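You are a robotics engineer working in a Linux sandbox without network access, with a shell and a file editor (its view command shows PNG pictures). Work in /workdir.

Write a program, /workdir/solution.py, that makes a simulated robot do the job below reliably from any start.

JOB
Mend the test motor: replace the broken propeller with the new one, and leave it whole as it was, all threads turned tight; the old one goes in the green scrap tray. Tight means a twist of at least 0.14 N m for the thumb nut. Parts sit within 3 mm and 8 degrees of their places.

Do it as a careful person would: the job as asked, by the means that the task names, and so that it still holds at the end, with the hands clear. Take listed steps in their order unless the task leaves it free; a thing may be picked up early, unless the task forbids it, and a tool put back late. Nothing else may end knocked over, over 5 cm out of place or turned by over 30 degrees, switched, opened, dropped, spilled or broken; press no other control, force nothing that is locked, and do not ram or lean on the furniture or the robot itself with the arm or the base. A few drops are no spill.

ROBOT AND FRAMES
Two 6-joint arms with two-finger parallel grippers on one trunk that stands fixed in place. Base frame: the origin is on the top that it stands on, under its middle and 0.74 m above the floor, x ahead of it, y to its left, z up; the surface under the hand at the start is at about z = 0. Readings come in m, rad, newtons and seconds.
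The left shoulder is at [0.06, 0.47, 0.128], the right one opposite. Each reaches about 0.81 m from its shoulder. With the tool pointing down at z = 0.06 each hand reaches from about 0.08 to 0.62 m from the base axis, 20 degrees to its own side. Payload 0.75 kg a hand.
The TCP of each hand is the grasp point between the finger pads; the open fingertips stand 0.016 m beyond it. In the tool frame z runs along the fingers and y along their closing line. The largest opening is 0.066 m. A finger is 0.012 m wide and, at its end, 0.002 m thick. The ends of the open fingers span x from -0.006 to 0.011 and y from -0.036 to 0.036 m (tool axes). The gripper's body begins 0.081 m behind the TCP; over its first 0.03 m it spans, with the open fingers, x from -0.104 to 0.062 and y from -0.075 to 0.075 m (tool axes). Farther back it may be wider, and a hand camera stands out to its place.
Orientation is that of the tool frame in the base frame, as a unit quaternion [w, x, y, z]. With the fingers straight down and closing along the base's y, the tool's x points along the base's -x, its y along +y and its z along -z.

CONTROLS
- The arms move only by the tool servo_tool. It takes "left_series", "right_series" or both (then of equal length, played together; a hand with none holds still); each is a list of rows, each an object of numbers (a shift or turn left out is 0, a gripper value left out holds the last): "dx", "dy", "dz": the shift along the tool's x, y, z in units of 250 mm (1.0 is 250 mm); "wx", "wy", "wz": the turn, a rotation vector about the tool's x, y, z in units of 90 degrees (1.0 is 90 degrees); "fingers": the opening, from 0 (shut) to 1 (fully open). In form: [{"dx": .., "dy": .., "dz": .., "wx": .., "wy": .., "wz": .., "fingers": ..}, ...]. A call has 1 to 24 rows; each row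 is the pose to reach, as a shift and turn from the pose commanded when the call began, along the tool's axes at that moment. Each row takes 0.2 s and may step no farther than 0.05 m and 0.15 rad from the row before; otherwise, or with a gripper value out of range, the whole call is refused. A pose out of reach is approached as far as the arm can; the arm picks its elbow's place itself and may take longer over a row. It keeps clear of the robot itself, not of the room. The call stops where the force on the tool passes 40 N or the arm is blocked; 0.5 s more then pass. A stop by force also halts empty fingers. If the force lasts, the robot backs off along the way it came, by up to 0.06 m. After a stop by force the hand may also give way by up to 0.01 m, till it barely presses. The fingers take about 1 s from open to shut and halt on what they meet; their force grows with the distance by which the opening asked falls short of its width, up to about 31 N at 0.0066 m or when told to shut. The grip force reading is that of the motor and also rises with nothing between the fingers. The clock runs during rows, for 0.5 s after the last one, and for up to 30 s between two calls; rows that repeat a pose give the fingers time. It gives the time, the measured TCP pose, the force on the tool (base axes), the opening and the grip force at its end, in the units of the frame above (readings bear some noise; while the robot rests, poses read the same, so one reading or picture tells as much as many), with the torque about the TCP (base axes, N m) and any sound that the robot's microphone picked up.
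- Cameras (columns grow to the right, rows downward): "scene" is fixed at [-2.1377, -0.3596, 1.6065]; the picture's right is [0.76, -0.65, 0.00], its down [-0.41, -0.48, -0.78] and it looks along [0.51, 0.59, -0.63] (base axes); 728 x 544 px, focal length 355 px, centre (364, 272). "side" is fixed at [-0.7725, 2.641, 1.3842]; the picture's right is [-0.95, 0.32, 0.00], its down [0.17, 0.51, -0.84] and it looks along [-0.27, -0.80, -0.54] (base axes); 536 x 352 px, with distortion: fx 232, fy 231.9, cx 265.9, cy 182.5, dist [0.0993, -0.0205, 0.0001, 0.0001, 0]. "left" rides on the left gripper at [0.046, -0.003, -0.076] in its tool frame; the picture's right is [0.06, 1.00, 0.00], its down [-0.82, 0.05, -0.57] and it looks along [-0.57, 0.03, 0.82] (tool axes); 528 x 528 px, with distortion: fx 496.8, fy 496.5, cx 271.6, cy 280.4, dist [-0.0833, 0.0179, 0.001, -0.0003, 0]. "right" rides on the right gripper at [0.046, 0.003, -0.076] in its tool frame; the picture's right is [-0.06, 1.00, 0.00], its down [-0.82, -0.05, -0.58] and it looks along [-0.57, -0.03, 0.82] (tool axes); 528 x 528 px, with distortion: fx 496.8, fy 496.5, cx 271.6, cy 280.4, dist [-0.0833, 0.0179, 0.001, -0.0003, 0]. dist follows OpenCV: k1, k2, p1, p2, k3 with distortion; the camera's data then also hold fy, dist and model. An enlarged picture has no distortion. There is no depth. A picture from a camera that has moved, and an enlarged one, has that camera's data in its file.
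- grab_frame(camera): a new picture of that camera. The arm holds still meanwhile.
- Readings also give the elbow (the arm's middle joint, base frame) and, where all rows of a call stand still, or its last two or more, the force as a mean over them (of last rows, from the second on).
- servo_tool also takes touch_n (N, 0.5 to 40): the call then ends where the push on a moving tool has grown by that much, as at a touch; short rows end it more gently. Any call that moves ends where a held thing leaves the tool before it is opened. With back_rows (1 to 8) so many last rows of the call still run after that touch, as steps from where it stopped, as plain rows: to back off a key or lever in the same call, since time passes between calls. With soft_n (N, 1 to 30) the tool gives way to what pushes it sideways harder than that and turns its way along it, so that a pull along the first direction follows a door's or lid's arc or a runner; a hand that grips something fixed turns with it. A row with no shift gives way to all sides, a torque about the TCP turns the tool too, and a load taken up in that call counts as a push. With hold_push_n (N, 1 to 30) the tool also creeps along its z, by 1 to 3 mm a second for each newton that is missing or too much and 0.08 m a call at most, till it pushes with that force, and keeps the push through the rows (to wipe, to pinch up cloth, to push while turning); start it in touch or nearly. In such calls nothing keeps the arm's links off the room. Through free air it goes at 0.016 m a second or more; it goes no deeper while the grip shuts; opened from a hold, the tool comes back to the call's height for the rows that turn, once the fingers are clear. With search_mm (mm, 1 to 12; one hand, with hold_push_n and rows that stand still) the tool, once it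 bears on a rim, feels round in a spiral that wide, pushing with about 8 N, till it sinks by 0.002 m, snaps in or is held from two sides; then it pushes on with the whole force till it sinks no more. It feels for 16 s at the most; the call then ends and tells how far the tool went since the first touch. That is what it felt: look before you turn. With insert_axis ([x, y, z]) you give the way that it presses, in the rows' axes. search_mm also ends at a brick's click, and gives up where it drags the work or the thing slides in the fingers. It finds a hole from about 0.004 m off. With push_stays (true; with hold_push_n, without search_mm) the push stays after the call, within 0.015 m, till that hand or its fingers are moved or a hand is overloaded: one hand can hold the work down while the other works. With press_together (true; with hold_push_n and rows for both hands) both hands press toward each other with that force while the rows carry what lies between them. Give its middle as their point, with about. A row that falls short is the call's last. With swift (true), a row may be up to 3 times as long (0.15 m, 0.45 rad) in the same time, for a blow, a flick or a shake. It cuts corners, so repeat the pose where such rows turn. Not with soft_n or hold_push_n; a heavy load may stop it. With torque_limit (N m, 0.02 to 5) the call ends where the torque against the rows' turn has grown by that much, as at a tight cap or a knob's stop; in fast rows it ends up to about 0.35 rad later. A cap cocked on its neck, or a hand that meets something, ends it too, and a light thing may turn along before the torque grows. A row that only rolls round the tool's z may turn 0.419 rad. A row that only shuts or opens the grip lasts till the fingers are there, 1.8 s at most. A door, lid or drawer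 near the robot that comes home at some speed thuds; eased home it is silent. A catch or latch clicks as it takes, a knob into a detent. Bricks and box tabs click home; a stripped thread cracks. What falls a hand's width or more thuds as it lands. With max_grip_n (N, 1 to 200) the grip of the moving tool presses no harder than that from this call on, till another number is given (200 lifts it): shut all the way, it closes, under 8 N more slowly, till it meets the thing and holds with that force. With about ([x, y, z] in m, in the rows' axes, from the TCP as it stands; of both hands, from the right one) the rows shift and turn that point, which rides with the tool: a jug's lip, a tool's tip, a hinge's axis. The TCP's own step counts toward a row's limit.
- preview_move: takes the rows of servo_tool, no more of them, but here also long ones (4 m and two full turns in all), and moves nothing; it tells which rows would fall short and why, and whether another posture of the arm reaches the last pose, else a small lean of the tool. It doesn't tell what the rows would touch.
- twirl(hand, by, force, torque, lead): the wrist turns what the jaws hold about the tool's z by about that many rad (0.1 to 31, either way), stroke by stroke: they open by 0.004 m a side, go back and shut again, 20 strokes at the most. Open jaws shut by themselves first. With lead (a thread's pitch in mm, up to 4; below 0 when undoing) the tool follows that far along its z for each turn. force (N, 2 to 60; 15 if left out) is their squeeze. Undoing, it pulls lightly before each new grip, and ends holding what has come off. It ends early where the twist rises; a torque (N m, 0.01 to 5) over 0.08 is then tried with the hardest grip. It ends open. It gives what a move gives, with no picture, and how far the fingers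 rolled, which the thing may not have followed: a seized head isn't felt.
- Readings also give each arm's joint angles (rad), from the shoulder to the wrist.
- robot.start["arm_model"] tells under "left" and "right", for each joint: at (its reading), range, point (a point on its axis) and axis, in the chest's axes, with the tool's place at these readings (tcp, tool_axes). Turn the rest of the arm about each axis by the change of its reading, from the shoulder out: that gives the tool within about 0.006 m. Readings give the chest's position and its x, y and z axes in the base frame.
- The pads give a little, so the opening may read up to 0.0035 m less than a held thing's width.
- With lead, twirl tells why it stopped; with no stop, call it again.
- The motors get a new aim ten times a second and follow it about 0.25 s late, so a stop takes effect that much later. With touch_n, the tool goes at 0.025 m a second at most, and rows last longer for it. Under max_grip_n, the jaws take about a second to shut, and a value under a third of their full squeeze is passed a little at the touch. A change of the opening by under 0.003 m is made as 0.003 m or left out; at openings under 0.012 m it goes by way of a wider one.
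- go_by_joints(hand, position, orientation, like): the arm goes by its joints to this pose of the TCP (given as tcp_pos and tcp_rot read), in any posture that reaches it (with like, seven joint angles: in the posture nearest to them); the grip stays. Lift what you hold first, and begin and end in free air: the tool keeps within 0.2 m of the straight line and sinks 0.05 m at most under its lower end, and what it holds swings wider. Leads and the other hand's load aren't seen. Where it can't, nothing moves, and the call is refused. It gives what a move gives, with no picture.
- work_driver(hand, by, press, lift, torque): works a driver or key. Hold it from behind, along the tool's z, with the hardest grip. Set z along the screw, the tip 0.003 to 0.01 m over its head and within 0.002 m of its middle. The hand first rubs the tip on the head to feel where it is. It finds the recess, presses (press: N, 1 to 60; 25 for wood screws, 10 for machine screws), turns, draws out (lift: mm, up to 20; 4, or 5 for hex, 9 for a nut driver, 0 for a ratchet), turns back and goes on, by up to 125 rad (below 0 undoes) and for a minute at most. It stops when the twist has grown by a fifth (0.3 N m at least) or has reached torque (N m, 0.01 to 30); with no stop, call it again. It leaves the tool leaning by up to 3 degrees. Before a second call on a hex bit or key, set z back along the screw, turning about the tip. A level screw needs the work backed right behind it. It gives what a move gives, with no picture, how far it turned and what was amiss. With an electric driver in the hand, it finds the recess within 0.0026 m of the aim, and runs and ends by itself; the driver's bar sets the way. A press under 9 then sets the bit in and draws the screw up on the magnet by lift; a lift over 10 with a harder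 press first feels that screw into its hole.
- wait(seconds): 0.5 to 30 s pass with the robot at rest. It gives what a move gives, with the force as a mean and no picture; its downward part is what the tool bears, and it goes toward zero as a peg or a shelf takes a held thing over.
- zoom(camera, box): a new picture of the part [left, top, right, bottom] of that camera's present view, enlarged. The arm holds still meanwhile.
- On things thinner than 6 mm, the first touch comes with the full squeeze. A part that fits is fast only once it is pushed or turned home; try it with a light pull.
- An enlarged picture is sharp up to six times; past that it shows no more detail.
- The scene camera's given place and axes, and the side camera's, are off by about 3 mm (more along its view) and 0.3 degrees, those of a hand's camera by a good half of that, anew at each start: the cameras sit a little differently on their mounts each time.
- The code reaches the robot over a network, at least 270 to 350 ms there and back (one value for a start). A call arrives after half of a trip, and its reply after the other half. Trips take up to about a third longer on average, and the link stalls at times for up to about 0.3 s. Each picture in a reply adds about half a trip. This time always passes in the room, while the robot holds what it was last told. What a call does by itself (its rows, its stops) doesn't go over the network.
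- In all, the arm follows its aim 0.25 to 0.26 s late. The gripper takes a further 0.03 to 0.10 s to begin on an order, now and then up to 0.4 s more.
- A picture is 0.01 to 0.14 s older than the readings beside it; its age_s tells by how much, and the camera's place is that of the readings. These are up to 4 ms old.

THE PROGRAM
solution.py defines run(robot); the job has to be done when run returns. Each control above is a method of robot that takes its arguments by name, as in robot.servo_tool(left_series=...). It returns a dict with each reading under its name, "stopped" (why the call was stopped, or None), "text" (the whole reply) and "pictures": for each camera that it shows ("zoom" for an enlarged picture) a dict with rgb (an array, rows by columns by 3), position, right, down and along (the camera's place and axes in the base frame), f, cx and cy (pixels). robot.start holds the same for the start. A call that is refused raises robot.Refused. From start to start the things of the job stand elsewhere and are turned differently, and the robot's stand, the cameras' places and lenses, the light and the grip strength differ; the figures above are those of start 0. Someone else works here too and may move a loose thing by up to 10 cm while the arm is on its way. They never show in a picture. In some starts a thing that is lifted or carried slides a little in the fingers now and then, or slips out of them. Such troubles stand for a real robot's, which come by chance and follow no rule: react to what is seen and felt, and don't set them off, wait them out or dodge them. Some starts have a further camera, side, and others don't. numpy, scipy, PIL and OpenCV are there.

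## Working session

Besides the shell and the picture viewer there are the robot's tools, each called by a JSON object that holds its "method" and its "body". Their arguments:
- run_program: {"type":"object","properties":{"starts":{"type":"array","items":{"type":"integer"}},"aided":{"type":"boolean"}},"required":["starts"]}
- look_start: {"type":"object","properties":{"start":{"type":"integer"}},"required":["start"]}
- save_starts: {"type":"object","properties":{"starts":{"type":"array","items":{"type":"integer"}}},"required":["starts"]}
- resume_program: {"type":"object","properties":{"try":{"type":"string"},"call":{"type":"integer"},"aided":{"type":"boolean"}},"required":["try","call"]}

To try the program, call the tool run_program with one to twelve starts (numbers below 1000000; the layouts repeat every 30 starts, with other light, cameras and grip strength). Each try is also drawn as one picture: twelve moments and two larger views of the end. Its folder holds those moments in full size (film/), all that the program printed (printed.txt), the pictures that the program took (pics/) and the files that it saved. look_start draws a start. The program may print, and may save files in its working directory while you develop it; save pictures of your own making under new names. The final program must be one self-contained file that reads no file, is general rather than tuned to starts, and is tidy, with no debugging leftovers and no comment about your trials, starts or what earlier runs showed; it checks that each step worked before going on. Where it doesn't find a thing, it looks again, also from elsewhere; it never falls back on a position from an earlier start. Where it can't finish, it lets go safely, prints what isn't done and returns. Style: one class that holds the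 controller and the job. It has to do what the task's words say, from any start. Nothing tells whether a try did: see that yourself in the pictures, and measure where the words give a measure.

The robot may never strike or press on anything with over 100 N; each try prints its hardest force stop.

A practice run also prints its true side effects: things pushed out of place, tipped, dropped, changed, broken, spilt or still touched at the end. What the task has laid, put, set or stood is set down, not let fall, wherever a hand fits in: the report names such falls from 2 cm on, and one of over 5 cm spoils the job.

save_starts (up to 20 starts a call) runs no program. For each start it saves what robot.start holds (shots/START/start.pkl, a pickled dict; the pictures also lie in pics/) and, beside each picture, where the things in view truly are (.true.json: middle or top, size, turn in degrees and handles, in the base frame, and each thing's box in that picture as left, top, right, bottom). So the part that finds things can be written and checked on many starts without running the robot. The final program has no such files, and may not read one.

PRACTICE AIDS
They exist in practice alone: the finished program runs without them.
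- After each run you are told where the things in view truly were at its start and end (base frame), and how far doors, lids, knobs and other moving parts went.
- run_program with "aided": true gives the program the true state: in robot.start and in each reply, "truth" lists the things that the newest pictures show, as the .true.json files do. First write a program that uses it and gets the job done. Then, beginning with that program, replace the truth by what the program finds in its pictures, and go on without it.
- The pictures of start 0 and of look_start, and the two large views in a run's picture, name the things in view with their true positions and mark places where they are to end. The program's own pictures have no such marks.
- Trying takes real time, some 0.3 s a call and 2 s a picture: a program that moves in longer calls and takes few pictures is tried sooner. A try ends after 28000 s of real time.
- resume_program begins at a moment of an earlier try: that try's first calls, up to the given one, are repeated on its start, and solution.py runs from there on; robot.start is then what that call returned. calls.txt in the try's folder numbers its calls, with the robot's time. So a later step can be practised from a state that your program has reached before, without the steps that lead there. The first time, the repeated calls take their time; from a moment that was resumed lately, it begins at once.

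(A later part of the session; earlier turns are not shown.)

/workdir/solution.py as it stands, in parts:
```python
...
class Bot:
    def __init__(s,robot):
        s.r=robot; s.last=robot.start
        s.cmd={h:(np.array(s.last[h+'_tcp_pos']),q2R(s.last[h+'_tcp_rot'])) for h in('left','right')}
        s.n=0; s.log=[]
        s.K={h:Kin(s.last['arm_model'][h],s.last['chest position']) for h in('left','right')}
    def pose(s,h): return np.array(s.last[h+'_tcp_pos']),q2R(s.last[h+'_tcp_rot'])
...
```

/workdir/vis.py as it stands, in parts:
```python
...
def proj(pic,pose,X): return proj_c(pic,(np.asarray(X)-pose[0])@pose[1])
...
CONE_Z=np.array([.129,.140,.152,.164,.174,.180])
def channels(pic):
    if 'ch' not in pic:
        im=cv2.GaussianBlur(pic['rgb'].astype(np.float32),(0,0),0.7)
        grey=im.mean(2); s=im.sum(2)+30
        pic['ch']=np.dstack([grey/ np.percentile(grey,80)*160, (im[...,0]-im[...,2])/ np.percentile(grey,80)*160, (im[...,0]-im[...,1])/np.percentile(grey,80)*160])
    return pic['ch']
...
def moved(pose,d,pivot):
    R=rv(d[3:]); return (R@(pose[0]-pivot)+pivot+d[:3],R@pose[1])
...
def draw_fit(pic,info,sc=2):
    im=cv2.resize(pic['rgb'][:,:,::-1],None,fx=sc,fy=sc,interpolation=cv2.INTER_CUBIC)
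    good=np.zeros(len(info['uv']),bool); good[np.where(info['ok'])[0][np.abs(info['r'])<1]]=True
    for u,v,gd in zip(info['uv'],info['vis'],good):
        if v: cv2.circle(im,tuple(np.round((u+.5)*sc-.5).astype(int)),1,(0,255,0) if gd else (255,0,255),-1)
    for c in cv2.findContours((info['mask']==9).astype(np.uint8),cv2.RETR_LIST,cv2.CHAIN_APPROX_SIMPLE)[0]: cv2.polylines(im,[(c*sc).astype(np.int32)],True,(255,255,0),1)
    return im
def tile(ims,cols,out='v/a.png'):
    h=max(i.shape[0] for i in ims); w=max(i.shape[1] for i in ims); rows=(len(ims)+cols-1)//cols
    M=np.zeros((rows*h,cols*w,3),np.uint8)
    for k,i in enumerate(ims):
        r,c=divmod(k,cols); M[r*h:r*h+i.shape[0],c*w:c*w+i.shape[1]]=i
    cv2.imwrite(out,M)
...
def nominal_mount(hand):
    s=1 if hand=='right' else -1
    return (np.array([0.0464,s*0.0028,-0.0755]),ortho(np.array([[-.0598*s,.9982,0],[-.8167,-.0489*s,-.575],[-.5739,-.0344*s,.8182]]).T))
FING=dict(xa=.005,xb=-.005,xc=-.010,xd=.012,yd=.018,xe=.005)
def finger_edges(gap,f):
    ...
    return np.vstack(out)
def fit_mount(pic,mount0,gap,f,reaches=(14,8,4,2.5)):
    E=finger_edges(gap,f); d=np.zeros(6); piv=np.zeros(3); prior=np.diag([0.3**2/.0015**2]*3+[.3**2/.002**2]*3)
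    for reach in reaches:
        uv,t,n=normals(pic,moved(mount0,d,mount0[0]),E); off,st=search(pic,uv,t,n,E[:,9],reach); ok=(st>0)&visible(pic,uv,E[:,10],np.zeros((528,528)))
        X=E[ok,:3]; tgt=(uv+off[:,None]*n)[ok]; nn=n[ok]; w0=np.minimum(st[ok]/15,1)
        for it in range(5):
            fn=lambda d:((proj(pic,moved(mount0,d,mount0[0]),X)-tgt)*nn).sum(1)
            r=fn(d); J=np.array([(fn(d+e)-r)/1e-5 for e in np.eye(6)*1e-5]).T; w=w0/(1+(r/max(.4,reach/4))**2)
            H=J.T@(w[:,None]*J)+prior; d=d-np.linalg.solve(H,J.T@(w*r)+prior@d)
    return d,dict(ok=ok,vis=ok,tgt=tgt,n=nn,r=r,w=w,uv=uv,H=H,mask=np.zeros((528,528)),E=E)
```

View /workdir/v/a.png

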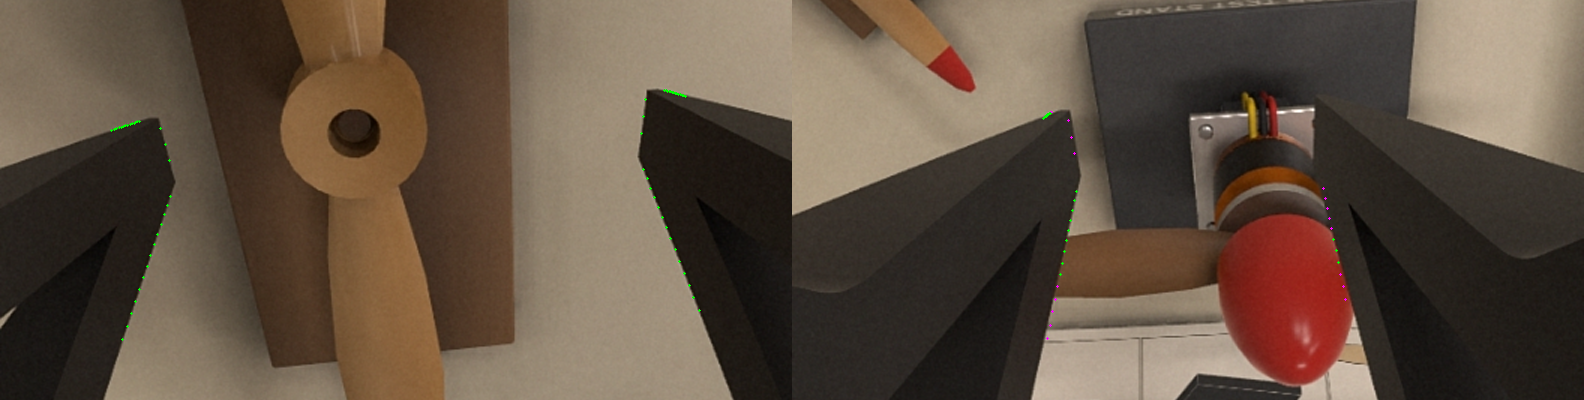

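```bash
cd /workdir; python3 - <<'E'
s=open('vis.py').read()
a=s.index('FING=dict'); b=s.index('def fit_mount')
s=s[:a]+'''FING=np.array([[[x,s*y,z] for x,y,z in ((.0085,.033,.016),(-.002,.033,.016),(-.002,.033,.016),(-.008,.033,-.02),(.008,.035,.016),(.008,.050,-.004))] for s in(-1,1)]).reshape(6,2,3)
def finger_edges(gap,F):
    out=[]
    for k,(a,b) in enumerate(F):
        s=-1 if k<3 else 1; t=np.linspace(*[(.15,.85,8),(.08,.8,14),(.08,.6,14)][k%3])[:,None]; n=len(t)
        N=[0,-s,0] if k%3<2 else [1,0,1]
        out.append(np.c_[a+t*(b-a)+[0,s*(gap-.066)/2,0],np.tile((b-a)/np.linalg.norm(b-a),(n,1)),np.tile(N,(n,1)),np.zeros(n),np.full(n,9)])
    return np.vstack(out)
'''+s[b:]
open('vis.py','w').write(s)
E
cat > ba3.py <<'E'
import pickle,numpy as np,cv2
from vis import *
np.set_printoptions(precision=2,suppress=True,linewidth=200)
L=pickle.load(open('runs/004_start0/log.pkl','rb'))
ex=[(0,'right',L[i]['pic'],L[i]['rd']['right_finger_gap']) for i in (21,22,23,0,1,2)]
FF={}
for h in('left','right'):
    D=[(st,h,(s:=pickle.load(open(f'shots/{st}/start.pkl','rb')))['pictures'][h],s[h+'_finger_gap']) for st in range(30)]
    f=FING.copy(); dirs=[]
    for k in range(6):
        for e in range(2):
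            d=np.zeros((6,2,3)); d[k,e,1 if k%3==0 else 0]=1; dirs.append(d)
    dirs=np.array(dirs)
    for rnd in range(6):
        R=[fit_mount(pic,nominal_mount(h),gap,f,(16,10,5,3) if rnd<3 else (14,8,4,2.5)) for st,h,pic,gap in D]
        Hs=np.eye(12)*1e3; Bs=np.zeros(12)
        for (st,h,pic,gap),(d,I) in zip(D,R):
            m0=nominal_mount(h)
            fn=lambda d,f:((proj(pic,moved(m0,d,m0[0]),finger_edges(gap,f)[I['ok'],:3])-I['tgt'])*I['n']).sum(1)
            r=fn(d,f); Jd=np.array([(fn(d+e,f)-r)/1e-5 for e in np.eye(6)*1e-5]).T; Jf=np.array([(fn(d,f+k*1e-5)-r)/1e-5 for k in dirs]).T
            w=1/(1+(r/(2 if rnd<3 else .5))**2); prior=np.diag([0.3**2/.0015**2]*3+[.3**2/.002**2]*3)
            A=Jd.T@(w[:,None]*Jd)+prior; C=Jf.T@(w[:,None]*Jd)
            Hs+=Jf.T@(w[:,None]*Jf)-C@np.linalg.solve(A,C.T); Bs+=Jf.T@(w*r)-C@np.linalg.solve(A,Jd.T@(w*r)+prior@d)
        x=-np.linalg.solve(Hs,Bs); f=f+np.tensordot(x,dirs,1)
    print(f.reshape(6,6)*1000,np.median(np.abs(np.concatenate([I['r'] for d,I in R]))))
    A=np.array([d for d,I in R])*1000; print(h,A.mean(0),A.std(0),[int((np.abs(I['r'])<1).sum()) for d,I in R]); FF[h]=f
for st,h,pic,gap in ex:
    d,I=fit_mount(pic,nominal_mount(h),gap,f); print(gap,d*1000,(np.abs(I['r'])<1).sum())
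pickle.dump(FF,open('v/fing.pkl','wb'))
tile([draw_fit(ex[i][2],fit_mount(ex[i][2],nominal_mount('right'),ex[i][3],f)[1],1.5)[150:550] for i in (1,4)],2)
E
python3 ba3.py
```

```text
[[  8.5  -32.05  16.    -2.   -31.97  16.  ]
 [ -2.73 -33.    16.    -8.34 -33.   -20.  ]
 [  7.73 -35.    16.     5.2  -50.    -4.  ]
 [  8.5   32.5   16.    -2.    32.54  16.  ]
 [ -1.47  33.    16.    -7.87  33.   -20.  ]
 [  8.93  35.    16.    11.4   50.    -4.  ]] 0.14119448320119987
left [0.59 0.67 0.02 0.19 0.82 1.44] [1.32 0.73 2.05 2.82 1.98 3.92] [59, 70, 72, 54, 45, 61, 56, 66, 69, 65, 66, 64, 65, 55, 58, 60, 70, 57, 72, 48, 27, 68, 63, 55, 41, 61, 64, 69, 72, 61]
[[  8.5  -32.86  16.    -2.   -32.87  16.  ]
 [ -1.34 -33.    16.    -7.73 -33.   -20.  ]
 [  8.65 -35.    16.    11.11 -50.    -4.  ]
 [  8.5   32.53  16.    -2.    32.45  16.  ]
 [ -2.16  33.    16.    -7.8   33.   -20.  ]
 [  8.63  35.    16.    10.94  50.    -4.  ]] 0.07067004221895166
right [-0.01 -0.13  0.3   0.12 -0.05  0.65] [1.12 0.79 2.17 2.3  1.69 3.92] [61, 69, 64, 62, 53, 56, 61, 58, 65, 66, 60, 66, 61, 59, 68, 45, 51, 59, 61, 67, 60, 62, 58, 63, 60, 63, 59, 62, 64, 67]
0.066 [ 0.75  0.27 -1.57 -0.1  -1.95 -0.47] 72
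0.066 [ 0.75  0.27 -1.58 -0.01 -1.94 -0.49] 72
0.066 [ 0.78  0.33 -1.57  0.42 -2.3  -0.22] 70
0.066 [ 0.76  0.3  -1.57  0.13 -2.   -0.35] 72
0.0331 [ 0.76  0.78 -0.94  4.82 -1.79 -1.17] 40
0.017 [-2.96  0.49  9.19 -1.63 -2.1   5.31] 21
```

```bash
mkdir -p /workdir/src; cd /workdir; cat > src/00_head.py <<'E'
"""Replace the broken propeller of the test motor.

The stack on the shaft is, from below: drive plate, propeller, washer, thumb
nut, spinner cone. The right hand takes it apart and builds it up again; the
left hand carries the old propeller to the scrap tray.

The arms' readings are off by millimetres and degrees, so every fine step is
guided by the hand's camera: an edge model of the test stand gives the hand's
true pose, and edge models of the parts give their places on the bench and in
the fingers. A pose is a pair (position, rotation matrix). Positions are in the
base frame, anchored at the stand.
"""
import cv2
import numpy as np
from scipy.spatial.transform import Rotation

UP = np.array([0.0, 0.0, 1.0])
DOWN = np.diag([-1.0, 1.0, -1.0])           # fingers down, closing along y
JOINTS = [0, 1, 3, 4, 5, 6]                 # the six live joints of the readings
PLAY = np.array([6, 14, 9, 3.5, 3.5, 5.5]) * 1e-3   # rad a joint trails by friction
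FULL_GAP = 0.066
TIP = 0.016                                 # fingertips beyond the TCP

# The camera on the right hand (the left one is its mirror image) and the
# outline of the open fingers, in the tool frame.
CAMERA_AT = np.array([0.0464, 0.0028, -0.0755])
CAMERA_AXES = np.array([[-0.0598, 0.9982, 0.0], [-0.8167, -0.0489, -0.575], [-0.5739, -0.0344, 0.8182]])
FINGER_LINES = np.array([
    [8.5, -32.8, 16, -2.0, -32.8, 16], [-1.4, -33, 16, -7.7, -33, -20], [8.65, -35, 16, 11.1, -50, -4],
    [8.5, 32.5, 16, -2.0, 32.5, 16], [-2.1, 33, 16, -7.8, 33, -20], [8.65, 35, 16, 10.95, 50, -4],
]).reshape(6, 2, 3) * 1e-3

# The stand, about the foot of its shaft: (half x, half y, bottom, top, bevel).
BASE = (0.0552, 0.0703, 0.0017, 0.018, 0.0025)
FLANGE = (0.028, 0.028, 0.0603, 0.0639, 0.0008)
BELL_R, BELL_LOW, BELL_HIGH = 0.021, 0.0722, 0.096
PLATE_R, PLATE_LOW, PLATE_HIGH = 0.0211, 0.108, 0.113
SHAFT_R, SHAFT_TOP = 0.004, 0.157
CONE_SEAT = 0.129
CONE_Z = np.array([0, 6, 11, 17, 23, 29, 35, 40, 45, 48, 51]) * 1e-3
CONE_R = np.array([21, 21.05, 21, 20.7, 19.9, 18.2, 15.8, 13.3, 10, 7.3, 3.8]) * 1e-3

GREY, ORANGE, RED, BLUE, YELLOW = range(5)  # channels in which edges are sought


class Trouble(Exception):
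    """A step did not work and cannot be put right."""


def turn(vector):
    return Rotation.from_rotvec(vector).as_matrix()


def turn_of(matrix):
    return Rotation.from_matrix(matrix).as_rotvec()


def unit(v):
    return v / (np.linalg.norm(v, axis=-1, keepdims=True) + 1e-12)


def square_up(matrix):
    u, _, vt = np.linalg.svd(np.asarray(matrix, float))
    return u @ vt


def upright(yaw):
    """Fingers straight down, turned by yaw about the vertical."""
    return turn(UP * yaw) @ DOWN


def chain(a, b):
    return a[0] + a[1] @ b[0], a[1] @ b[1]


def invert(a):
    return -a[1].T @ a[0], a[1].T


def nudge(pose, step, pivot):
    """The pose shifted by step[:3] and turned by step[3:] about the pivot."""
    r = turn(step[3:])
    return r @ (pose[0] - pivot) + pivot + step[:3], r @ pose[1]


def gap_between(a, b):
    """The shift and turn that lead from pose a to pose b."""
    return np.r_[b[0] - a[0], turn_of(b[1] @ a[1].T)]


def ring(radius, z, n=24):
    a = np.arange(n) * 2 * np.pi / n
    return np.c_[radius * np.cos(a), radius * np.sin(a), np.full(n, z)]


def corners(hx, hy, low, high):
    return np.array([[a * hx, b * hy, z] for a in (-1, 1) for b in (-1, 1) for z in (low, high)])


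E
cat > src/10_arm.py <<'E'
class MotorRepair:
    """The controller of both arms and the job itself."""

    def __init__(self, robot):
        self.robot = robot
        self.now = dict(robot.start)
        self.chest = np.array(self.now["chest position"], float)
        self.model = self.now["arm_model"]
        self.play, self.given_mount, self.mount = {}, {}, {}
        self.error, self.doubt, self.rest = {}, {}, {}
        for hand, side in (("right", 1), ("left", -1)):
            self.play[hand] = np.zeros(6)
            self.given_mount[hand] = chain(invert(self.read_pose(hand)),
                                           self.camera_pose(self.now["pictures"][hand]))
            axes = CAMERA_AXES * np.outer([side, 1, 1], [1, side, 1])
            self.mount[hand] = (CAMERA_AT * [1, side, 1], square_up(axes.T))
            # The error of the readings: six joint offsets and a shift, and what these leave over.
            self.error[hand] = np.zeros(9)
            self.doubt[hand] = np.diag([0.01, 0.01, 0.012, 0.04, 0.04, 0.04, 0.004, 0.004, 0.004]) ** 2
            self.rest[hand] = np.zeros(6)
        self.stand = None
        self.on_shaft = ["old", "washer", "nut", "cone"]
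        self.held = {"right": None, "left": None}

    # ------------------------------------------------------------------ kinematics

    def forward(self, hand, q):
        """The TCP's pose at these joint angles, and its Jacobian."""
        m = self.model[hand]
        rot, shift, axes, points = np.eye(3), self.chest, [], []
        for angle, j in zip(q, JOINTS):
            axis, point = unit(np.array(m["axis"][j])), np.array(m["point"][j])
            axes.append(rot @ axis)
            points.append(rot @ point + shift)
            step = cv2.Rodrigues(axis * (angle - m["at"][j]))[0]
            shift, rot = shift + rot @ (point - step @ point), rot @ step
        tcp = rot @ m["tcp"] + shift
        jacobian = np.vstack([np.cross(axes, tcp - np.array(points)).T, np.array(axes).T])
        return (tcp, rot @ square_up(np.array(m["tool_axes"]).T)), jacobian

    def inverse(self, hand, pose, q):
        """The joint angles near q that give the pose, and whether they are well within reach."""
        weight = np.array([1, 1, 1, 0.2, 0.2, 0.2])
        limits = np.array(self.model[hand]["range"])[JOINTS] + [0.03, -0.03]
        limits[2, 0] = 0.2
        for _ in range(30):
            reached, jacobian = self.forward(hand, q)
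            miss = gap_between(reached, pose) * weight
            if np.linalg.norm(miss) < 2e-5:
                return q, True
            jacobian = jacobian * weight[:, None]
            step = np.linalg.solve(jacobian.T @ jacobian + 1e-6 * np.eye(6), jacobian.T @ miss)
            q = np.clip(q + step / max(1, np.abs(step).max() / 0.3), *limits.T)
        return q, False

    def read_joints(self, hand):
        return np.array(self.now[hand + "_joint angles"], float)[JOINTS]

    def read_pose(self, hand):
        """The pose as read; the joints give its turn more finely than the quaternion does."""
        return np.array(self.now[hand + "_tcp_pos"], float), self.forward(hand, self.read_joints(hand))[0][1]

    def joints(self, hand):
        return self.inverse(hand, self.read_pose(hand), self.read_joints(hand))[0]

    def gap(self, hand):
        return self.now[hand + "_finger_gap"]

    def error_basis(self, hand, q):
        return np.c_[self.forward(hand, q)[1], np.eye(6)[:, :3]]

    def corrected(self, hand, pose, q):
        """Where the hand truly is when it reads this pose."""
        return nudge(pose, self.error_basis(hand, q) @ self.error[hand] + self.rest[hand], pose[0])

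    def pose(self, hand):
        return self.corrected(hand, self.read_pose(hand), self.read_joints(hand))

    def learn_error(self, hand, read, true):
        """Take in one measurement of the true pose (a Kalman step)."""
        basis, seen = self.error_basis(hand, self.read_joints(hand)), gap_between(read, true)
        noise = np.diag([0.0015] * 3 + [0.006] * 3) ** 2
        doubt = self.doubt[hand]
        gain = doubt @ basis.T @ np.linalg.inv(basis @ doubt @ basis.T + noise)
        self.error[hand] = self.error[hand] + gain @ (seen - basis @ self.error[hand])
        self.doubt[hand] = doubt - gain @ basis @ doubt + np.diag([0.001] * 6 + [0.0005] * 3) ** 2
        self.rest[hand] = seen - basis @ self.error[hand]

    def joints_for(self, hand, pose, q):
        """The joint readings at which the hand truly has this pose, and whether it is within reach."""
        for _ in range(2):
            error = self.error_basis(hand, q) @ self.error[hand] + self.rest[hand]
            q, fine = self.inverse(hand, nudge(pose, -error, pose[0]), q)
        return q, fine

    def reaches(self, hand, pose):
        return self.joints_for(hand, pose, self.read_joints(hand))[1]

    # ---------------------------------------------------------------------- motion

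    def call(self, name, **arguments):
        reply = getattr(self.robot, name)(**arguments)
        self.now.update(reply)
        return reply

    @staticmethod
    def row(pose):
        shift, spin = pose[0] / 0.25, turn_of(pose[1]) / (np.pi / 2)
        return dict(zip(("dx", "dy", "dz", "wx", "wy", "wz"), map(float, np.r_[shift, spin])))

    def follow(self, hand, path, gap=None, lead=0.85, **options):
        """Run through joint angles, leading each joint by the play that its friction takes up."""
        q, play = self.joints(hand), self.play[hand]
        start, begin, rows = q, invert(self.forward(hand, q + play)[0]), []
        for goal in path:
            step = goal - q
            wanted = np.sign(step) * np.maximum(PLAY * lead, play * np.sign(step))
            play = play + (wanted - play) * np.clip(np.abs(step) / (0.15 * PLAY) - 0.4, 0, 1)
            q = goal
            rows.append(self.row(chain(begin, self.forward(hand, q + play)[0])))
        if gap is not None:
            rows = [dict(row, fingers=float(np.clip(gap / FULL_GAP, 0, 1))) for row in rows]
        reply = self.call("servo_tool", **{hand + "_series": rows}, **options)
        reached = self.joints(hand)
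        if reply["stopped"]:
            self.play[hand] = np.zeros(6)
        else:
            limit = np.where(np.abs(reached - start) > PLAY, 1.0, 1.8) * PLAY
            self.play[hand] = np.clip(q + play - reached, -limit, limit)
        return reply["stopped"]

    def line(self, hand, poses, speed):
        """Joint angles, one set a row, along straight lines through the true poses."""
        q, here, path = self.joints(hand), self.pose(hand), []
        for there in poses:
            step = gap_between(here, there)
            count = int(max(np.linalg.norm(step[:3]) / (0.2 * speed), np.linalg.norm(step[3:]) / 0.12)) + 1
            for k in range(1, count + 1):
                q, fine = self.joints_for(hand, nudge(here, step * k / count, here[0]), q)
                path.append(q)
            if not fine:
                raise Trouble(f"the {hand} hand cannot reach {np.round(there[0], 3)}")
            here = there
        return path

    def move(self, hand, *poses, speed=0.14, gap=None):
        """Go through free air."""
        path = self.line(hand, poses, speed)
        for first in range(0, len(path), 24):
            if self.follow(hand, path[first:first + 24], gap):
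                raise Trouble(f"the {hand} hand met something on its way")

    def settle(self, hand, pose, within=0.0006, tries=6):
        """Work the hand up to a pose close by, till it is that near to it sideways."""
        for _ in range(tries):
            miss = gap_between(self.pose(hand), pose)
            if np.hypot(*miss[:2]) < within and abs(miss[2]) < 2 * within and np.abs(miss[3:]).max() < 0.012:
                return True
            path = self.line(hand, [pose], 0.05)
            self.follow(hand, path + path[-1:])
        return False

    def shift(self, hand, steps, **options):
        """Rows along the base's axes from the pose commanded last, for moves in touch."""
        axes = self.pose(hand)[1]
        rows = [self.row((axes.T @ step, np.eye(3))) for step in steps]
        before = self.joints(hand)
        reply = self.call("servo_tool", **{hand + "_series": rows}, **options)
        moved = self.joints(hand) - before
        self.play[hand] = np.where(np.abs(moved) > 0.5 * PLAY, np.sign(moved) * PLAY, self.play[hand])
        if reply["stopped"]:
            self.play[hand] = np.zeros(6)
        return reply["stopped"]

    def set_gap(self, hand, gap, **options):
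        row = {"fingers": float(np.clip(gap / FULL_GAP, 0, 1))}
        self.call("servo_tool", **{hand + "_series": [row, row]}, **options)
        return self.gap(hand)

E
cat > src/20_see.py <<'E'
    # --------------------------------------------------------------------- cameras

    @staticmethod
    def camera_pose(picture):
        axes = np.array([picture["right"], picture["down"], picture["along"]], float)
        return np.array(picture["position"], float), square_up(axes.T)

    def look(self, hand):
        """A new picture, with the camera's believed pose and the channels that edges are sought in."""
        view = dict(self.robot.grab_frame(camera=hand)["pictures"][hand])
        return self.prepare(view, hand)

    def prepare(self, view, hand):
        rgb = cv2.GaussianBlur(view["rgb"].astype(np.float32), (0, 0), 0.7)
        r, g, b = np.moveaxis(rgb, 2, 0)
        grey = (r + g + b) / 3
        scale = 160 / np.percentile(grey, 85)
        view["channels"] = np.dstack([grey, r - b, r - g, b - r, (r + g) / 2 - b]) * scale
        view["smooth"] = rgb * scale
        view["hand"], view["gap"] = hand, self.gap(hand)
        view["read"] = chain(self.camera_pose(view), invert(self.given_mount[hand]))
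        view["pose"] = chain(self.corrected(hand, view["read"], self.read_joints(hand)), self.mount[hand])
        return view

    @staticmethod
    def project(view, camera, points):
        """Pixels of points that are given in the same frame as the camera's pose."""
        p = (np.asarray(points) - camera[0]) @ camera[1]
        x, y = (p[..., i] / np.maximum(p[..., 2], 1e-3) for i in (0, 1))
        k1, k2, p1, p2, k3 = view.get("dist", np.zeros(5))
        r2 = np.minimum(x * x + y * y, 1.5)
        gain = 1 + r2 * (k1 + r2 * (k2 + r2 * k3))
        x, y = x * gain + 2 * p1 * x * y + p2 * (r2 + 2 * x * x), y * gain + p1 * (r2 + 2 * y * y) + 2 * p2 * x * y
        return np.stack([view["f"] * x + view["cx"], view.get("fy", view["f"]) * y + view["cy"]], -1) - 0.5

    @staticmethod
    def on_level(view, pixels, z):
        """Where the sight lines through these pixels meet the level z."""
        lens = np.array([[view["f"], 0, view["cx"]], [0, view.get("fy", view["f"]), view["cy"]], [0, 0, 1]])
        flat = cv2.undistortPoints(np.reshape(pixels, (-1, 1, 2)) + 0.5, lens,
                                   np.array(view.get("dist", np.zeros(5)), float)).reshape(-1, 2)
        place, axes = view["pose"]
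        rays = np.c_[flat, np.ones(len(flat))] @ axes.T
        return place + rays * ((z - place[2]) / np.minimum(rays[:, 2:], -0.05))

    def paint(self, mask, view, camera, points, value, grow):
        """Fill the outline of a convex body, widened by some pixels."""
        pixels = np.clip(self.project(view, camera, points), -3000, 3000)
        hull = cv2.convexHull(np.round(pixels).astype(np.int32))
        cv2.fillConvexPoly(mask, hull, value)
        cv2.polylines(mask, [hull], True, value, 2 * grow + 1)

    def finger_cover(self, view, grow=5):
        """A mask that is 9 where the fingers are in the picture."""
        mask = np.zeros(view["rgb"].shape[:2], np.uint8)
        outline = np.array([[9, 0, 16], [-2.2, 0, 16], [-13, 0, -55], [9, 2, 16], [14, 50, -38], [-5, 50, -60]]) * 1e-3
        for side in (-1, 1):
            points = (outline + [0, view["gap"] / 2, 0]) * [1, side, 1]
            self.paint(mask, view, self.mount[view["hand"]], points, 9, grow)
        return mask

    # ----------------------------------------------------------------- edge fitting

    @staticmethod
    def edge(points, along, rising, channel, layer):
        """Rows of an edge model: a point, the edge's way, the way in which the channel rises, and its layer."""
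        n = len(points)
        return np.c_[points, np.broadcast_to(along, (n, 3)), np.broadcast_to(rising, (n, 3)),
                     np.full(n, channel), np.broadcast_to(layer, n)]

    def arc(self, eye, radius, z, rising, channel, layer, far=False, share=0.85, count=16):
        """The half of a level circle that faces the eye (or the far half); rising is (outward, upward)."""
        half = np.arccos(min(0.95, radius / np.hypot(*eye[:2])))
        middle, half = np.arctan2(eye[1], eye[0]) + far * np.pi, (np.pi - half if far else half)
        a = middle + np.linspace(-half, half, count) * share
        out = np.c_[np.cos(a), np.sin(a), 0 * a]
        return self.edge(out * radius + UP * z, np.cross(UP, out), out * rising[0] + UP * rising[1], channel, layer)

    def flanks(self, eye, radii, heights, sign, channel, layer, count=20):
        """The outline of a turned body; with sign 1 the channel is higher on the body."""
        z = np.linspace(heights[0], heights[-1], count + 2)[1:-1]
        r, slope = np.interp(z, heights, radii), np.interp(z, heights, np.gradient(radii, heights))
        cosine = (r + slope * (eye[2] - z)) / np.hypot(*eye[:2])
        rows = []
        for side in (-1, 1):
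            a = np.arctan2(eye[1], eye[0]) + side * np.arccos(np.clip(cosine, -1, 1))
            out = np.c_[np.cos(a), np.sin(a), 0 * a]
            points, normal = out * r[:, None] + z[:, None] * UP, out - slope[:, None] * UP
            rows.append(self.edge(points, unit(np.cross(normal, points - eye)), -sign * normal, channel,
                                  np.where(np.abs(cosine) < 0.98, layer, -1)))
        return np.vstack(rows)

    def find_edges(self, view, camera, edges, cover, reach):
        """For each model point: is it in sight, the edge found across it, the way across, and its weight."""
        pixels = self.project(view, camera, edges[:, :3])
        along = unit(self.project(view, camera, edges[:, :3] + 1e-4 * edges[:, 3:6]) - pixels)
        rising = self.project(view, camera, edges[:, :3] + 1e-4 * edges[:, 6:9]) - pixels
        across = along[:, ::-1] * [-1, 1]
        across *= np.where((across * rising).sum(1) < 0, -1, 1)[:, None]
        size = np.array(cover.shape[::-1])
        u, v = np.clip(np.round(pixels).astype(int), 0, size - 1).T
        seen = ((pixels > 4) & (pixels < size - 4)).all(1) & (cover[v, u] <= edges[:, 10])
        steps, index = np.arange(-reach - 1.5, reach + 1.6, 0.5), np.arange(len(edges))
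        profile = np.zeros((len(edges), len(steps)), np.float32)
        for channel in np.unique(edges[:, 9]).astype(int):
            own, image = edges[:, 9] == channel, np.ascontiguousarray(view["channels"][..., channel])
            for aside in (-2, -1, 0, 1, 2):
                at = ((pixels + aside * along)[own, None] + steps[:, None] * across[own, None]).astype(np.float32)
                profile[own] += cv2.remap(image, at[..., 0], at[..., 1], cv2.INTER_LINEAR,
                                          borderMode=cv2.BORDER_REPLICATE) / 5
        slope, steps = profile[:, 2:] - profile[:, :-2], steps[1:-1]
        peak = (slope[:, 1:-1] >= slope[:, :-2]) & (slope[:, 1:-1] > slope[:, 2:])
        best = np.argmax(np.where(peak, slope[:, 1:-1] * np.exp(-0.5 * (steps[1:-1] / reach) ** 2), -1), 1)
        a, b, c = (slope[index, best + i] for i in range(3))
        offset = steps[best + 1] + 0.25 * np.clip((a - c) / np.minimum(a - 2 * b + c, -1e-6), -2, 2)
        weight = np.where(seen & peak[index, best] & (b > 2), np.minimum(b / 10, 1), 0)
        return seen, pixels + offset[:, None] * across, across, weight

    def fit(self, view, camera, model, pivot, spread, reaches):
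        """Fit the camera's pose in a body's frame to the picture.

        model(camera) gives the body's edges and the mask of what covers them; spread is the
        doubt of the first guess, as shifts and turns about the pivot. Returns the pose, the
        number of edge points that agree with it, and the number in sight.
        """
        step, prior = np.zeros(6), np.diag((0.4 / np.asarray(spread)) ** 2)
        for reach in reaches:
            here = nudge(camera, step, pivot)
            edges, cover = model(here)
            seen, found, across, weight = self.find_edges(view, here, edges, cover, reach)

            def misses(trial):
                return ((self.project(view, nudge(camera, trial, pivot), edges[:, :3]) - found) * across).sum(1)

            miss = misses(step)
            jacobian = np.array([(misses(step + d) - miss) / 1e-5 for d in np.eye(6) * 1e-5]).T
            for _ in range(5):
                w = weight / (1 + (miss / max(0.4, reach / 5)) ** 2)
                step = step - np.linalg.solve(jacobian.T @ (w[:, None] * jacobian) + prior,
                                              jacobian.T @ (w * miss) + prior @ step)
                miss = misses(step)
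        view["fit"] = (found - 0 * across, seen, weight, miss, cover, self.project(view, nudge(camera, step, pivot), edges[:, :3]))  # DEV
        return nudge(camera, step, pivot), int(((weight > 0) & (np.abs(miss) < 1.2)).sum()), int(seen.sum())

    def calibrate_mount(self, view):
        """Find how the camera sits on its hand, from the open fingers in its picture."""
        rows = []
        for k, (a, b) in enumerate(FINGER_LINES):
            share = np.linspace(*[(0.15, 0.85, 8), (0.08, 0.8, 14), (0.08, 0.6, 14)][k % 3])[:, None]
            rising = [1, 0, 1] if k % 3 == 2 else [0, -np.sign(a[1]), 0]
            rows.append(self.edge(a + share * (b - a), unit(b - a), rising, GREY, 0))
        hand, model = view["hand"], (np.vstack(rows), np.zeros(view["rgb"].shape[:2], np.uint8))
        mount, good, _ = self.fit(view, self.mount[hand], lambda _: model, self.mount[hand][0],
                                  [0.002, 0.002, 0.003] + [0.003] * 3, (18, 12, 8, 4, 2.5))
        if good >= 58:
            self.mount[hand] = mount
            self.prepare(view, hand)
        return good >= 58

    # ------------------------------------------------------------------- the stand

    def slab_edges(self, eye, slab, sign, layer, count):
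        """The outline of a bevelled slab; a side that is seen at a grazing angle gives no clean edge."""
        rows = []
        for k in range(4):
            out = turn(UP * k * np.pi / 2)[:, 0]
            depth, width, (low, high, bevel) = slab[k % 2], slab[1 - k % 2], slab[2:]
            slant = (eye @ out - depth) / (eye[2] - high)
            centre = np.array([depth - bevel, low + bevel if slant > 0 else high - bevel])
            normal = unit(centre - [eye @ out, eye[2]])[::-1] * [-1, 1]
            rim = centre + bevel * normal
            along = np.cross(UP, out)
            points = rim[0] * out + rim[1] * UP + np.linspace(-1, 1, count)[:, None] * (width - 0.004) * along
            rows.append(self.edge(points, along, sign * (normal[0] * out + normal[1] * UP), GREY,
                                  -1 if slab is BASE and -0.02 < slant < 0.45 else layer))
        return np.vstack(rows)

    def stand_model(self, view, camera):
        eye, cover = camera[0], np.zeros(view["rgb"].shape[:2], np.uint8)
        edges = [self.slab_edges(eye, BASE, 1, 0, 28), self.slab_edges(eye, FLANGE, -1, 1, 14),
                 self.arc(eye, BELL_R, BELL_LOW, (0, -1), ORANGE, 2),
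                 self.arc(eye, BELL_R, BELL_HIGH, (0, 1), ORANGE, 2),
                 self.arc(eye, PLATE_R, PLATE_LOW, (0, -1), ORANGE, 3)]
        bodies = [(corners(0.028, 0.028, 0.06, 0.064), 1), (corners(0.016, 0.016, 0.018, 0.06), 1),
                  (np.vstack([ring(BELL_R, 0.064), ring(BELL_R, BELL_HIGH)]), 2),
                  (corners(0.008, 0.005, 0.06, 0.09) + [0.034, 0, 0], 2),
                  (np.vstack([ring(PLATE_R, PLATE_LOW), ring(PLATE_R, PLATE_HIGH)]), 3),
                  (corners(0.008, 0.008, 0.05, 0.072) - [0.026, 0, 0], 4)]
        if self.on_shaft:
            bodies.append((corners(0.012, 0.115, 0.114, 0.124), 4))
        if "cone" in self.on_shaft:
            edges += [self.arc(eye, CONE_R[0], CONE_SEAT, (0, 1), RED, 5),
                      self.flanks(eye, CONE_R, CONE_Z + CONE_SEAT, 1, RED, 5)]
            bodies.append((np.vstack([ring(r, z + CONE_SEAT) for r, z in zip(CONE_R, CONE_Z)]), 5))
        for points, layer in bodies:
            self.paint(cover, view, camera, points, layer, 3)
        return np.vstack(edges), np.maximum(cover, view["cover"])

    def fit_stand(self, view, camera, spread, reaches):
        view.setdefault("cover", self.finger_cover(view))
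        return self.fit(view, camera, lambda here: self.stand_model(view, here), UP * 0.12,
                        [spread[0]] * 3 + [spread[1]] * 3, reaches)

    def search_stand(self, view, camera):
        """Fit the stand from a rough guess, by trying several leans about the propeller's hub."""
        best = (None, 0, 1)
        for lean in [(0, 0)] + [(a, b) for a in (-0.07, 0, 0.07) for b in (-0.07, 0, 0.07) if a or b]:
            guess = nudge(camera, np.r_[0, 0, 0, lean, 0], UP * 0.15)
            fitted = self.fit_stand(view, guess, (0.02, 0.1), (24, 16, 10, 6, 4, 2.5))
            best = max(best, fitted, key=lambda f: f[1])
            if best[1] > 0.85 * best[2] and best[1] > 120:
                break
        return best

    def accept(self, view, camera):
        """Take the camera's pose, as fitted in the stand's frame, as the truth."""
        hand, view["pose"] = view["hand"], (camera[0] + self.stand, camera[1])
        self.learn_error(hand, view["read"], chain(view["pose"], invert(self.mount[hand])))

    def track(self, view):
        """Correct the hand's pose by the stand in this picture; False if it is not clearly seen."""
        guess = (view["pose"][0] - self.stand, view["pose"][1])
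        camera, good, seen = self.fit_stand(view, guess, (0.003, 0.01), (12, 7, 4, 2.5))
        print('   track', good, seen, np.round(gap_between(guess, camera) * [1e3, 1e3, 1e3, 57.3, 57.3, 57.3], 2))  # DEV
        if good < 40 or good < 0.6 * seen:
            return False
        self.accept(view, camera)
        return True

    @staticmethod
    def blobs(mask, least):
        """The pixels (column, row) of each connected patch of at least that size, the largest first."""
        count, labels, stats, _ = cv2.connectedComponentsWithStats(mask.astype(np.uint8))
        order = [k for k in 1 + np.argsort(-stats[1:, 4]) if stats[k, 4] >= least]
        return [np.argwhere(labels == k)[:, ::-1].astype(float) for k in order]

    def find_stand(self, view):
        """Find the stand by its red cone, and calibrate the hand on it."""
        r, g, b = np.moveaxis(view["smooth"], 2, 0)
        red = cv2.morphologyEx(((r > 2.0 * g) & (r > 1.9 * b) & (r > 45)).astype(np.uint8), cv2.MORPH_CLOSE, np.ones((7, 7)))
        for blob in self.blobs(red, 2000)[:2]:
            foot = self.on_level(view, blob.mean(0), CONE_SEAT + 0.02)[0] * [1, 1, 0]
            camera, good, seen = self.search_stand(view, (view["pose"][0] - foot, view["pose"][1]))
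            print('   find_stand', foot, good, seen)  # DEV
            if good > 110 and good > 0.75 * seen:
                if self.stand is None:
                    self.stand = foot
                self.accept(view, camera)
                return True
        return False

E
cat > src/90_dev.py <<'E'


import pickle, time, os
np.set_printoptions(precision=2, suppress=True, linewidth=200)
class Dev(MotorRepair):
    log = []
    def call(self, name, **a):
        r = super().call(name, **a)
        self.ncall = getattr(self, 'ncall', 0) + 1
        h = a.get('hand') or ('left' if 'left_series' in a else 'right')
        p, R = self.pose(h); tail = r['text'].split('[0.0, 0.0, 1.0]]')[-1].strip().replace('\n', ' | ')
        n = len(a.get(h + '_series', [])); o = {k: v for k, v in a.items() if 'series' not in k and k != 'hand'}
        s = self.stand if self.stand is not None else np.zeros(3)
        print(f"#{self.ncall} [{r['clock']:.0f}] {name[:5]} {h[0]}{n} {o or ''} p={np.round((p - s) * 1000, 1)} r={np.round(np.degrees(turn_of(R @ DOWN.T)), 1)} F={r[h + '_contact_force']} Tz={r[h + '_torque'][2]} gap={r[h + '_finger_gap'] * 1000:.1f} gf={r[h + '_grasp_force']} {tail}")
        return r
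    def look(self, hand):
        r = self.robot.grab_frame(camera=hand); self.ncall = getattr(self, 'ncall', 0) + 1
        raw = dict(r['pictures'][hand]); v = self.prepare(dict(raw), hand)
        self.log.append(dict(pic=raw, hand=hand, tag=str(self.ncall), state=pickle.dumps(self.state()), truth=r.get('truth')))
        print(f'#{self.ncall} look {len(self.log) - 1}')
        return v
    def zoom(self, hand, box):
        r = self.robot.zoom(camera=hand, box=box); self.ncall += 1
        self.log.append(dict(pic=dict(r['pictures']['zoom']), hand=hand, tag=str(self.ncall), state=pickle.dumps(self.state()), truth=r.get('truth')))
    def state(self):
        d = {k: v for k, v in self.__dict__.items() if k not in ('robot', 'now')}
        d['now'] = {k: v for k, v in self.now.items() if k not in ('pictures', 'text', 'truth')}
        return d
    def mark(self, name):
        pickle.dump(self.state(), open(f'state_{name}.pkl', 'wb')); print('MARK', name, 'call', self.ncall)
    def truth(self, *names):
        for t in (self.log[-1]['truth'] or []):
            if any(n in t['name'] for n in names): print('   TRUTH', {k: v for k, v in t.items() if k != 'box'})
    @classmethod
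    def load(cls, robot, path):
        s = cls.__new__(cls); s.__dict__.update(pickle.load(open(path, 'rb'))); s.robot = robot
        s.now.update({k: v for k, v in robot.start.items() if k != 'pictures'}); return s
    def save(self):
        pickle.dump(self.log, open('log.pkl', 'wb'))
def run(robot):
    import traceback
    try:
        experiment(robot)
    except Exception:
        print(traceback.format_exc())
    pickle.dump(Dev.log, open('log.pkl', 'wb'))
E
cat > x1.py <<'E'
def experiment(robot):
    j=Dev(robot); h='right'
    j.move(h,(np.array([0.26,-0.14,0.26]),DOWN),(np.array([0.26,-0.09,0.26]),DOWN))
    v=j.look(h); print(j.calibrate_mount(v),j.mount[h][0]*1000); print(j.find_stand(v),j.stand,j.error[h]*1000)
    S=j.stand
    j.move(h,(S+[-0.06,0,0.2],DOWN)); j.track(j.look(h))
    j.move(h,(S+[-0.015,0,0.203],DOWN)); j.track(j.look(h))
    j.move(h,(S+[0,0,0.19],DOWN),(S+[0,0,0.165],DOWN),speed=.06)
    j.settle(h,(S+[0,0,0.165],DOWN)); j.track(j.look(h))
    j.move(h,(S+[0,0,0.147],DOWN),speed=.04); j.settle(h,(S+[0,0,0.147],DOWN)); j.track(j.look(h))
    j.settle(h,(S+[0,0,0.147],DOWN))
    j.mark('a')
    j.set_gap(h,0); j.track(j.look(h))
    for k in range(4):
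        j.shift(h,[UP*.002*i for i in range(1,5)]); j.track(j.look(h)); j.truth('cone','nut','washer')
E
cat > mk.sh <<'E'
#!/bin/bash
cat src/[0-7]*.py src/90_dev.py "$@" > solution.py
E
./mk.sh x1.py; python3 -c "import solution"
```

```text
(no output)
```

{"method": "run_program", "body": {"starts": [0], "aided": true}}

```text
start 0: the program ran to its end; ended at 41 s after 34 calls; force stops 0; side effects: ms spinner is still touched; picture: runs/006_start0/film.png
truly, at the start (base frame, m): drive plate middle [0.39, -0.04, 0.111], turned -90.0 degrees; new propeller middle [0.262, -0.224, 0.03], turned 34.0 degrees; spinner cone middle [0.39, -0.04, 0.154], turned -90.0 degrees; broken propeller middle [0.39, -0.033, 0.119], turned -90.0 degrees; scrap top [0.35, 0.19, 0.004], turned -90.0 degrees; peg block middle [0.262, -0.224, 0.016], turned 34.0 degrees; green scrap tray middle [0.35, 0.19, 0.018], turned -90.0 degrees; motor test stand middle [0.39, -0.04, 0.079], turned -90.0 degrees; receiver pack middle [0.32, 0.36, 0.015], turned -86.0 degrees; leaflet middle [0.609, -0.009, 0.133], turned -92.0 degrees; radio receiver middle [0.44, 0.36, 0.01], turned -93.0 degrees
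truly, at the end (base frame, m): drive plate middle [0.39, -0.04, 0.111], turned -90.0 degrees; new propeller middle [0.262, -0.224, 0.03], turned 34.0 degrees; prop washer middle [0.39, -0.04, 0.129], turned -90.0 degrees; thumb nut middle [0.39, -0.04, 0.138], turned -90.0 degrees; spinner cone middle [0.391, -0.04, 0.187], turned -90.0 degrees; broken propeller middle [0.39, -0.033, 0.119], turned -90.0 degrees; scrap top [0.35, 0.19, 0.004], turned -90.0 degrees; motor test stand middle [0.39, -0.04, 0.079], turned -90.0 degrees; leaflet middle [0.609, -0.009, 0.133], turned -92.0 degrees; peg block middle [0.262, -0.224, 0.016], turned 34.0 degrees; green scrap tray middle [0.35, 0.19, 0.018], turned -90.0 degrees; receiver pack middle [0.32, 0.36, 0.015], turned -86.0 degrees; radio receiver middle [0.44, 0.36, 0.01], turned -93.0 degrees
5] Tz=-0.08 gap=66.0 gf=0.1 
#20 [24] servo r2  p=[ -0.1  -0.2 145.6] r=[0.1 0.1 0. ] F=[3.2, 4.8, 0.6] Tz=-0.06 gap=66.0 gf=0.0 
#21 [26] servo r2  p=[  1.    0.9 148.2] r=[0.2 0.  0. ] F=[-6.5, -7.2, -1.3] Tz=0.03 gap=66.0 gf=0.0 
#22 [27] servo r2  p=[  0.8   0.8 144.7] r=[-0.1 -0.4 -0.1] F=[5.4, 6.1, 1.2] Tz=0.1 gap=66.0 gf=0.0 
#23 [28] servo r2  p=[ -1.7   1.1 150.2] r=[ 0.5  0.  -0. ] F=[3.0, 4.8, -0.3] Tz=-0.04 gap=66.0 gf=0.1 
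#24 [29] servo r2  p=[ -0.3   0.3 148.7] r=[ 0.1 -0.3  0. ] F=[-5.4, -6.6, -1.4] Tz=-0.08 gap=66.0 gf=0.1 
MARK a call 24
#25 [32] servo r2  p=[ -0.1   0.4 147.6] r=[ 0.  -0.3  0. ] F=[-5.6, -5.0, 0.4] Tz=-0.05 gap=40.8 gf=31.2 
#26 look 5
   track 123 127 [-0.04 -0.08  0.27 -0.03 -0.01 -0.16]
#27 [34] servo r4  p=[  0.5   0.5 155.5] r=[-0.1 -0.2 -0.1] F=[-6.8, -8.5, -2.9] Tz=-0.1 gap=40.8 gf=30.9 heard: pop
#28 look 6
   track 95 127 [-0.11  0.06 -0.08  0.02 -0.14  0.06]
   TRUTH {'name': 'spinner cone', 'centre': [0.391, -0.04, 0.162], 'size': [0.042, 0.042, 0.052], 'yaw': -90.0, 'tilt': 0, 'foot_top_z': [0.137, 0.188]}
#29 [36] servo r4  p=[  0.7   0.4 163.9] r=[-0.  -0.4  0.1] F=[-4.8, -4.8, -2.0] Tz=-0.08 gap=40.8 gf=31.1 
#30 look 7
   track 76 119 [-0.2   0.38  0.23 -0.03 -0.1  -0.36]
   TRUTH {'name': 'spinner cone', 'centre': [0.391, -0.04, 0.171], 'size': [0.042, 0.042, 0.052], 'yaw': -90.0, 'tilt': 0, 'foot_top_z': [0.145, 0.196]}
#31 [38] servo r4  p=[  0.6  -0.1 172.3] r=[ 0.  -0.5 -0.3] F=[-6.6, -7.9, -3.0] Tz=-0.06 gap=40.8 gf=30.7 
#32 look 8
   track 78 124 [-0.04 -0.15 -0.21  0.02 -0.04  0.02]
   TRUTH {'name': 'prop washer', 'centre': [0.39, -0.04, 0.129], 'size': [0.026, 0.025, 0.007], 'yaw': -90.0, 'tilt': 0, 'foot_top_z': [0.125, 0.132]}
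   TRUTH {'name': 'spinner cone', 'centre': [0.391, -0.041, 0.179], 'size': [0.042, 0.042, 0.052], 'yaw': -90.0, 'tilt': 0, 'foot_top_z': [0.153, 0.205]}
#33 [41] servo r4  p=[  0.7   0.1 180.3] r=[-0.1 -0.5 -0.3] F=[-6.4, -7.9, -3.0] Tz=-0.04 gap=40.8 gf=31.4 
#34 look 9
   track 73 121 [ 0.    0.05 -0.03 -0.01 -0.04  0.18]
   TRUTH {'name': 'prop washer', 'centre': [0.39, -0.04, 0.129], 'size': [0.026, 0.025, 0.007], 'yaw': -90.0, 'tilt': 0, 'foot_top_z': [0.125, 0.132]}
   TRUTH {'name': 'thumb nut', 'centre': [0.39, -0.04, 0.138], 'size': [0.027, 0.026, 0.012], 'yaw': -90.0, 'tilt': 0, 'foot_top_z': [0.132, 0.144]}
   TRUTH {'name': 'spinner cone', 'centre': [0.391, -0.04, 0.187], 'size': [0.042, 0.042, 0.052], 'yaw': -90.0, 'tilt': 0, 'foot_top_z': [0.161, 0.213]}
```

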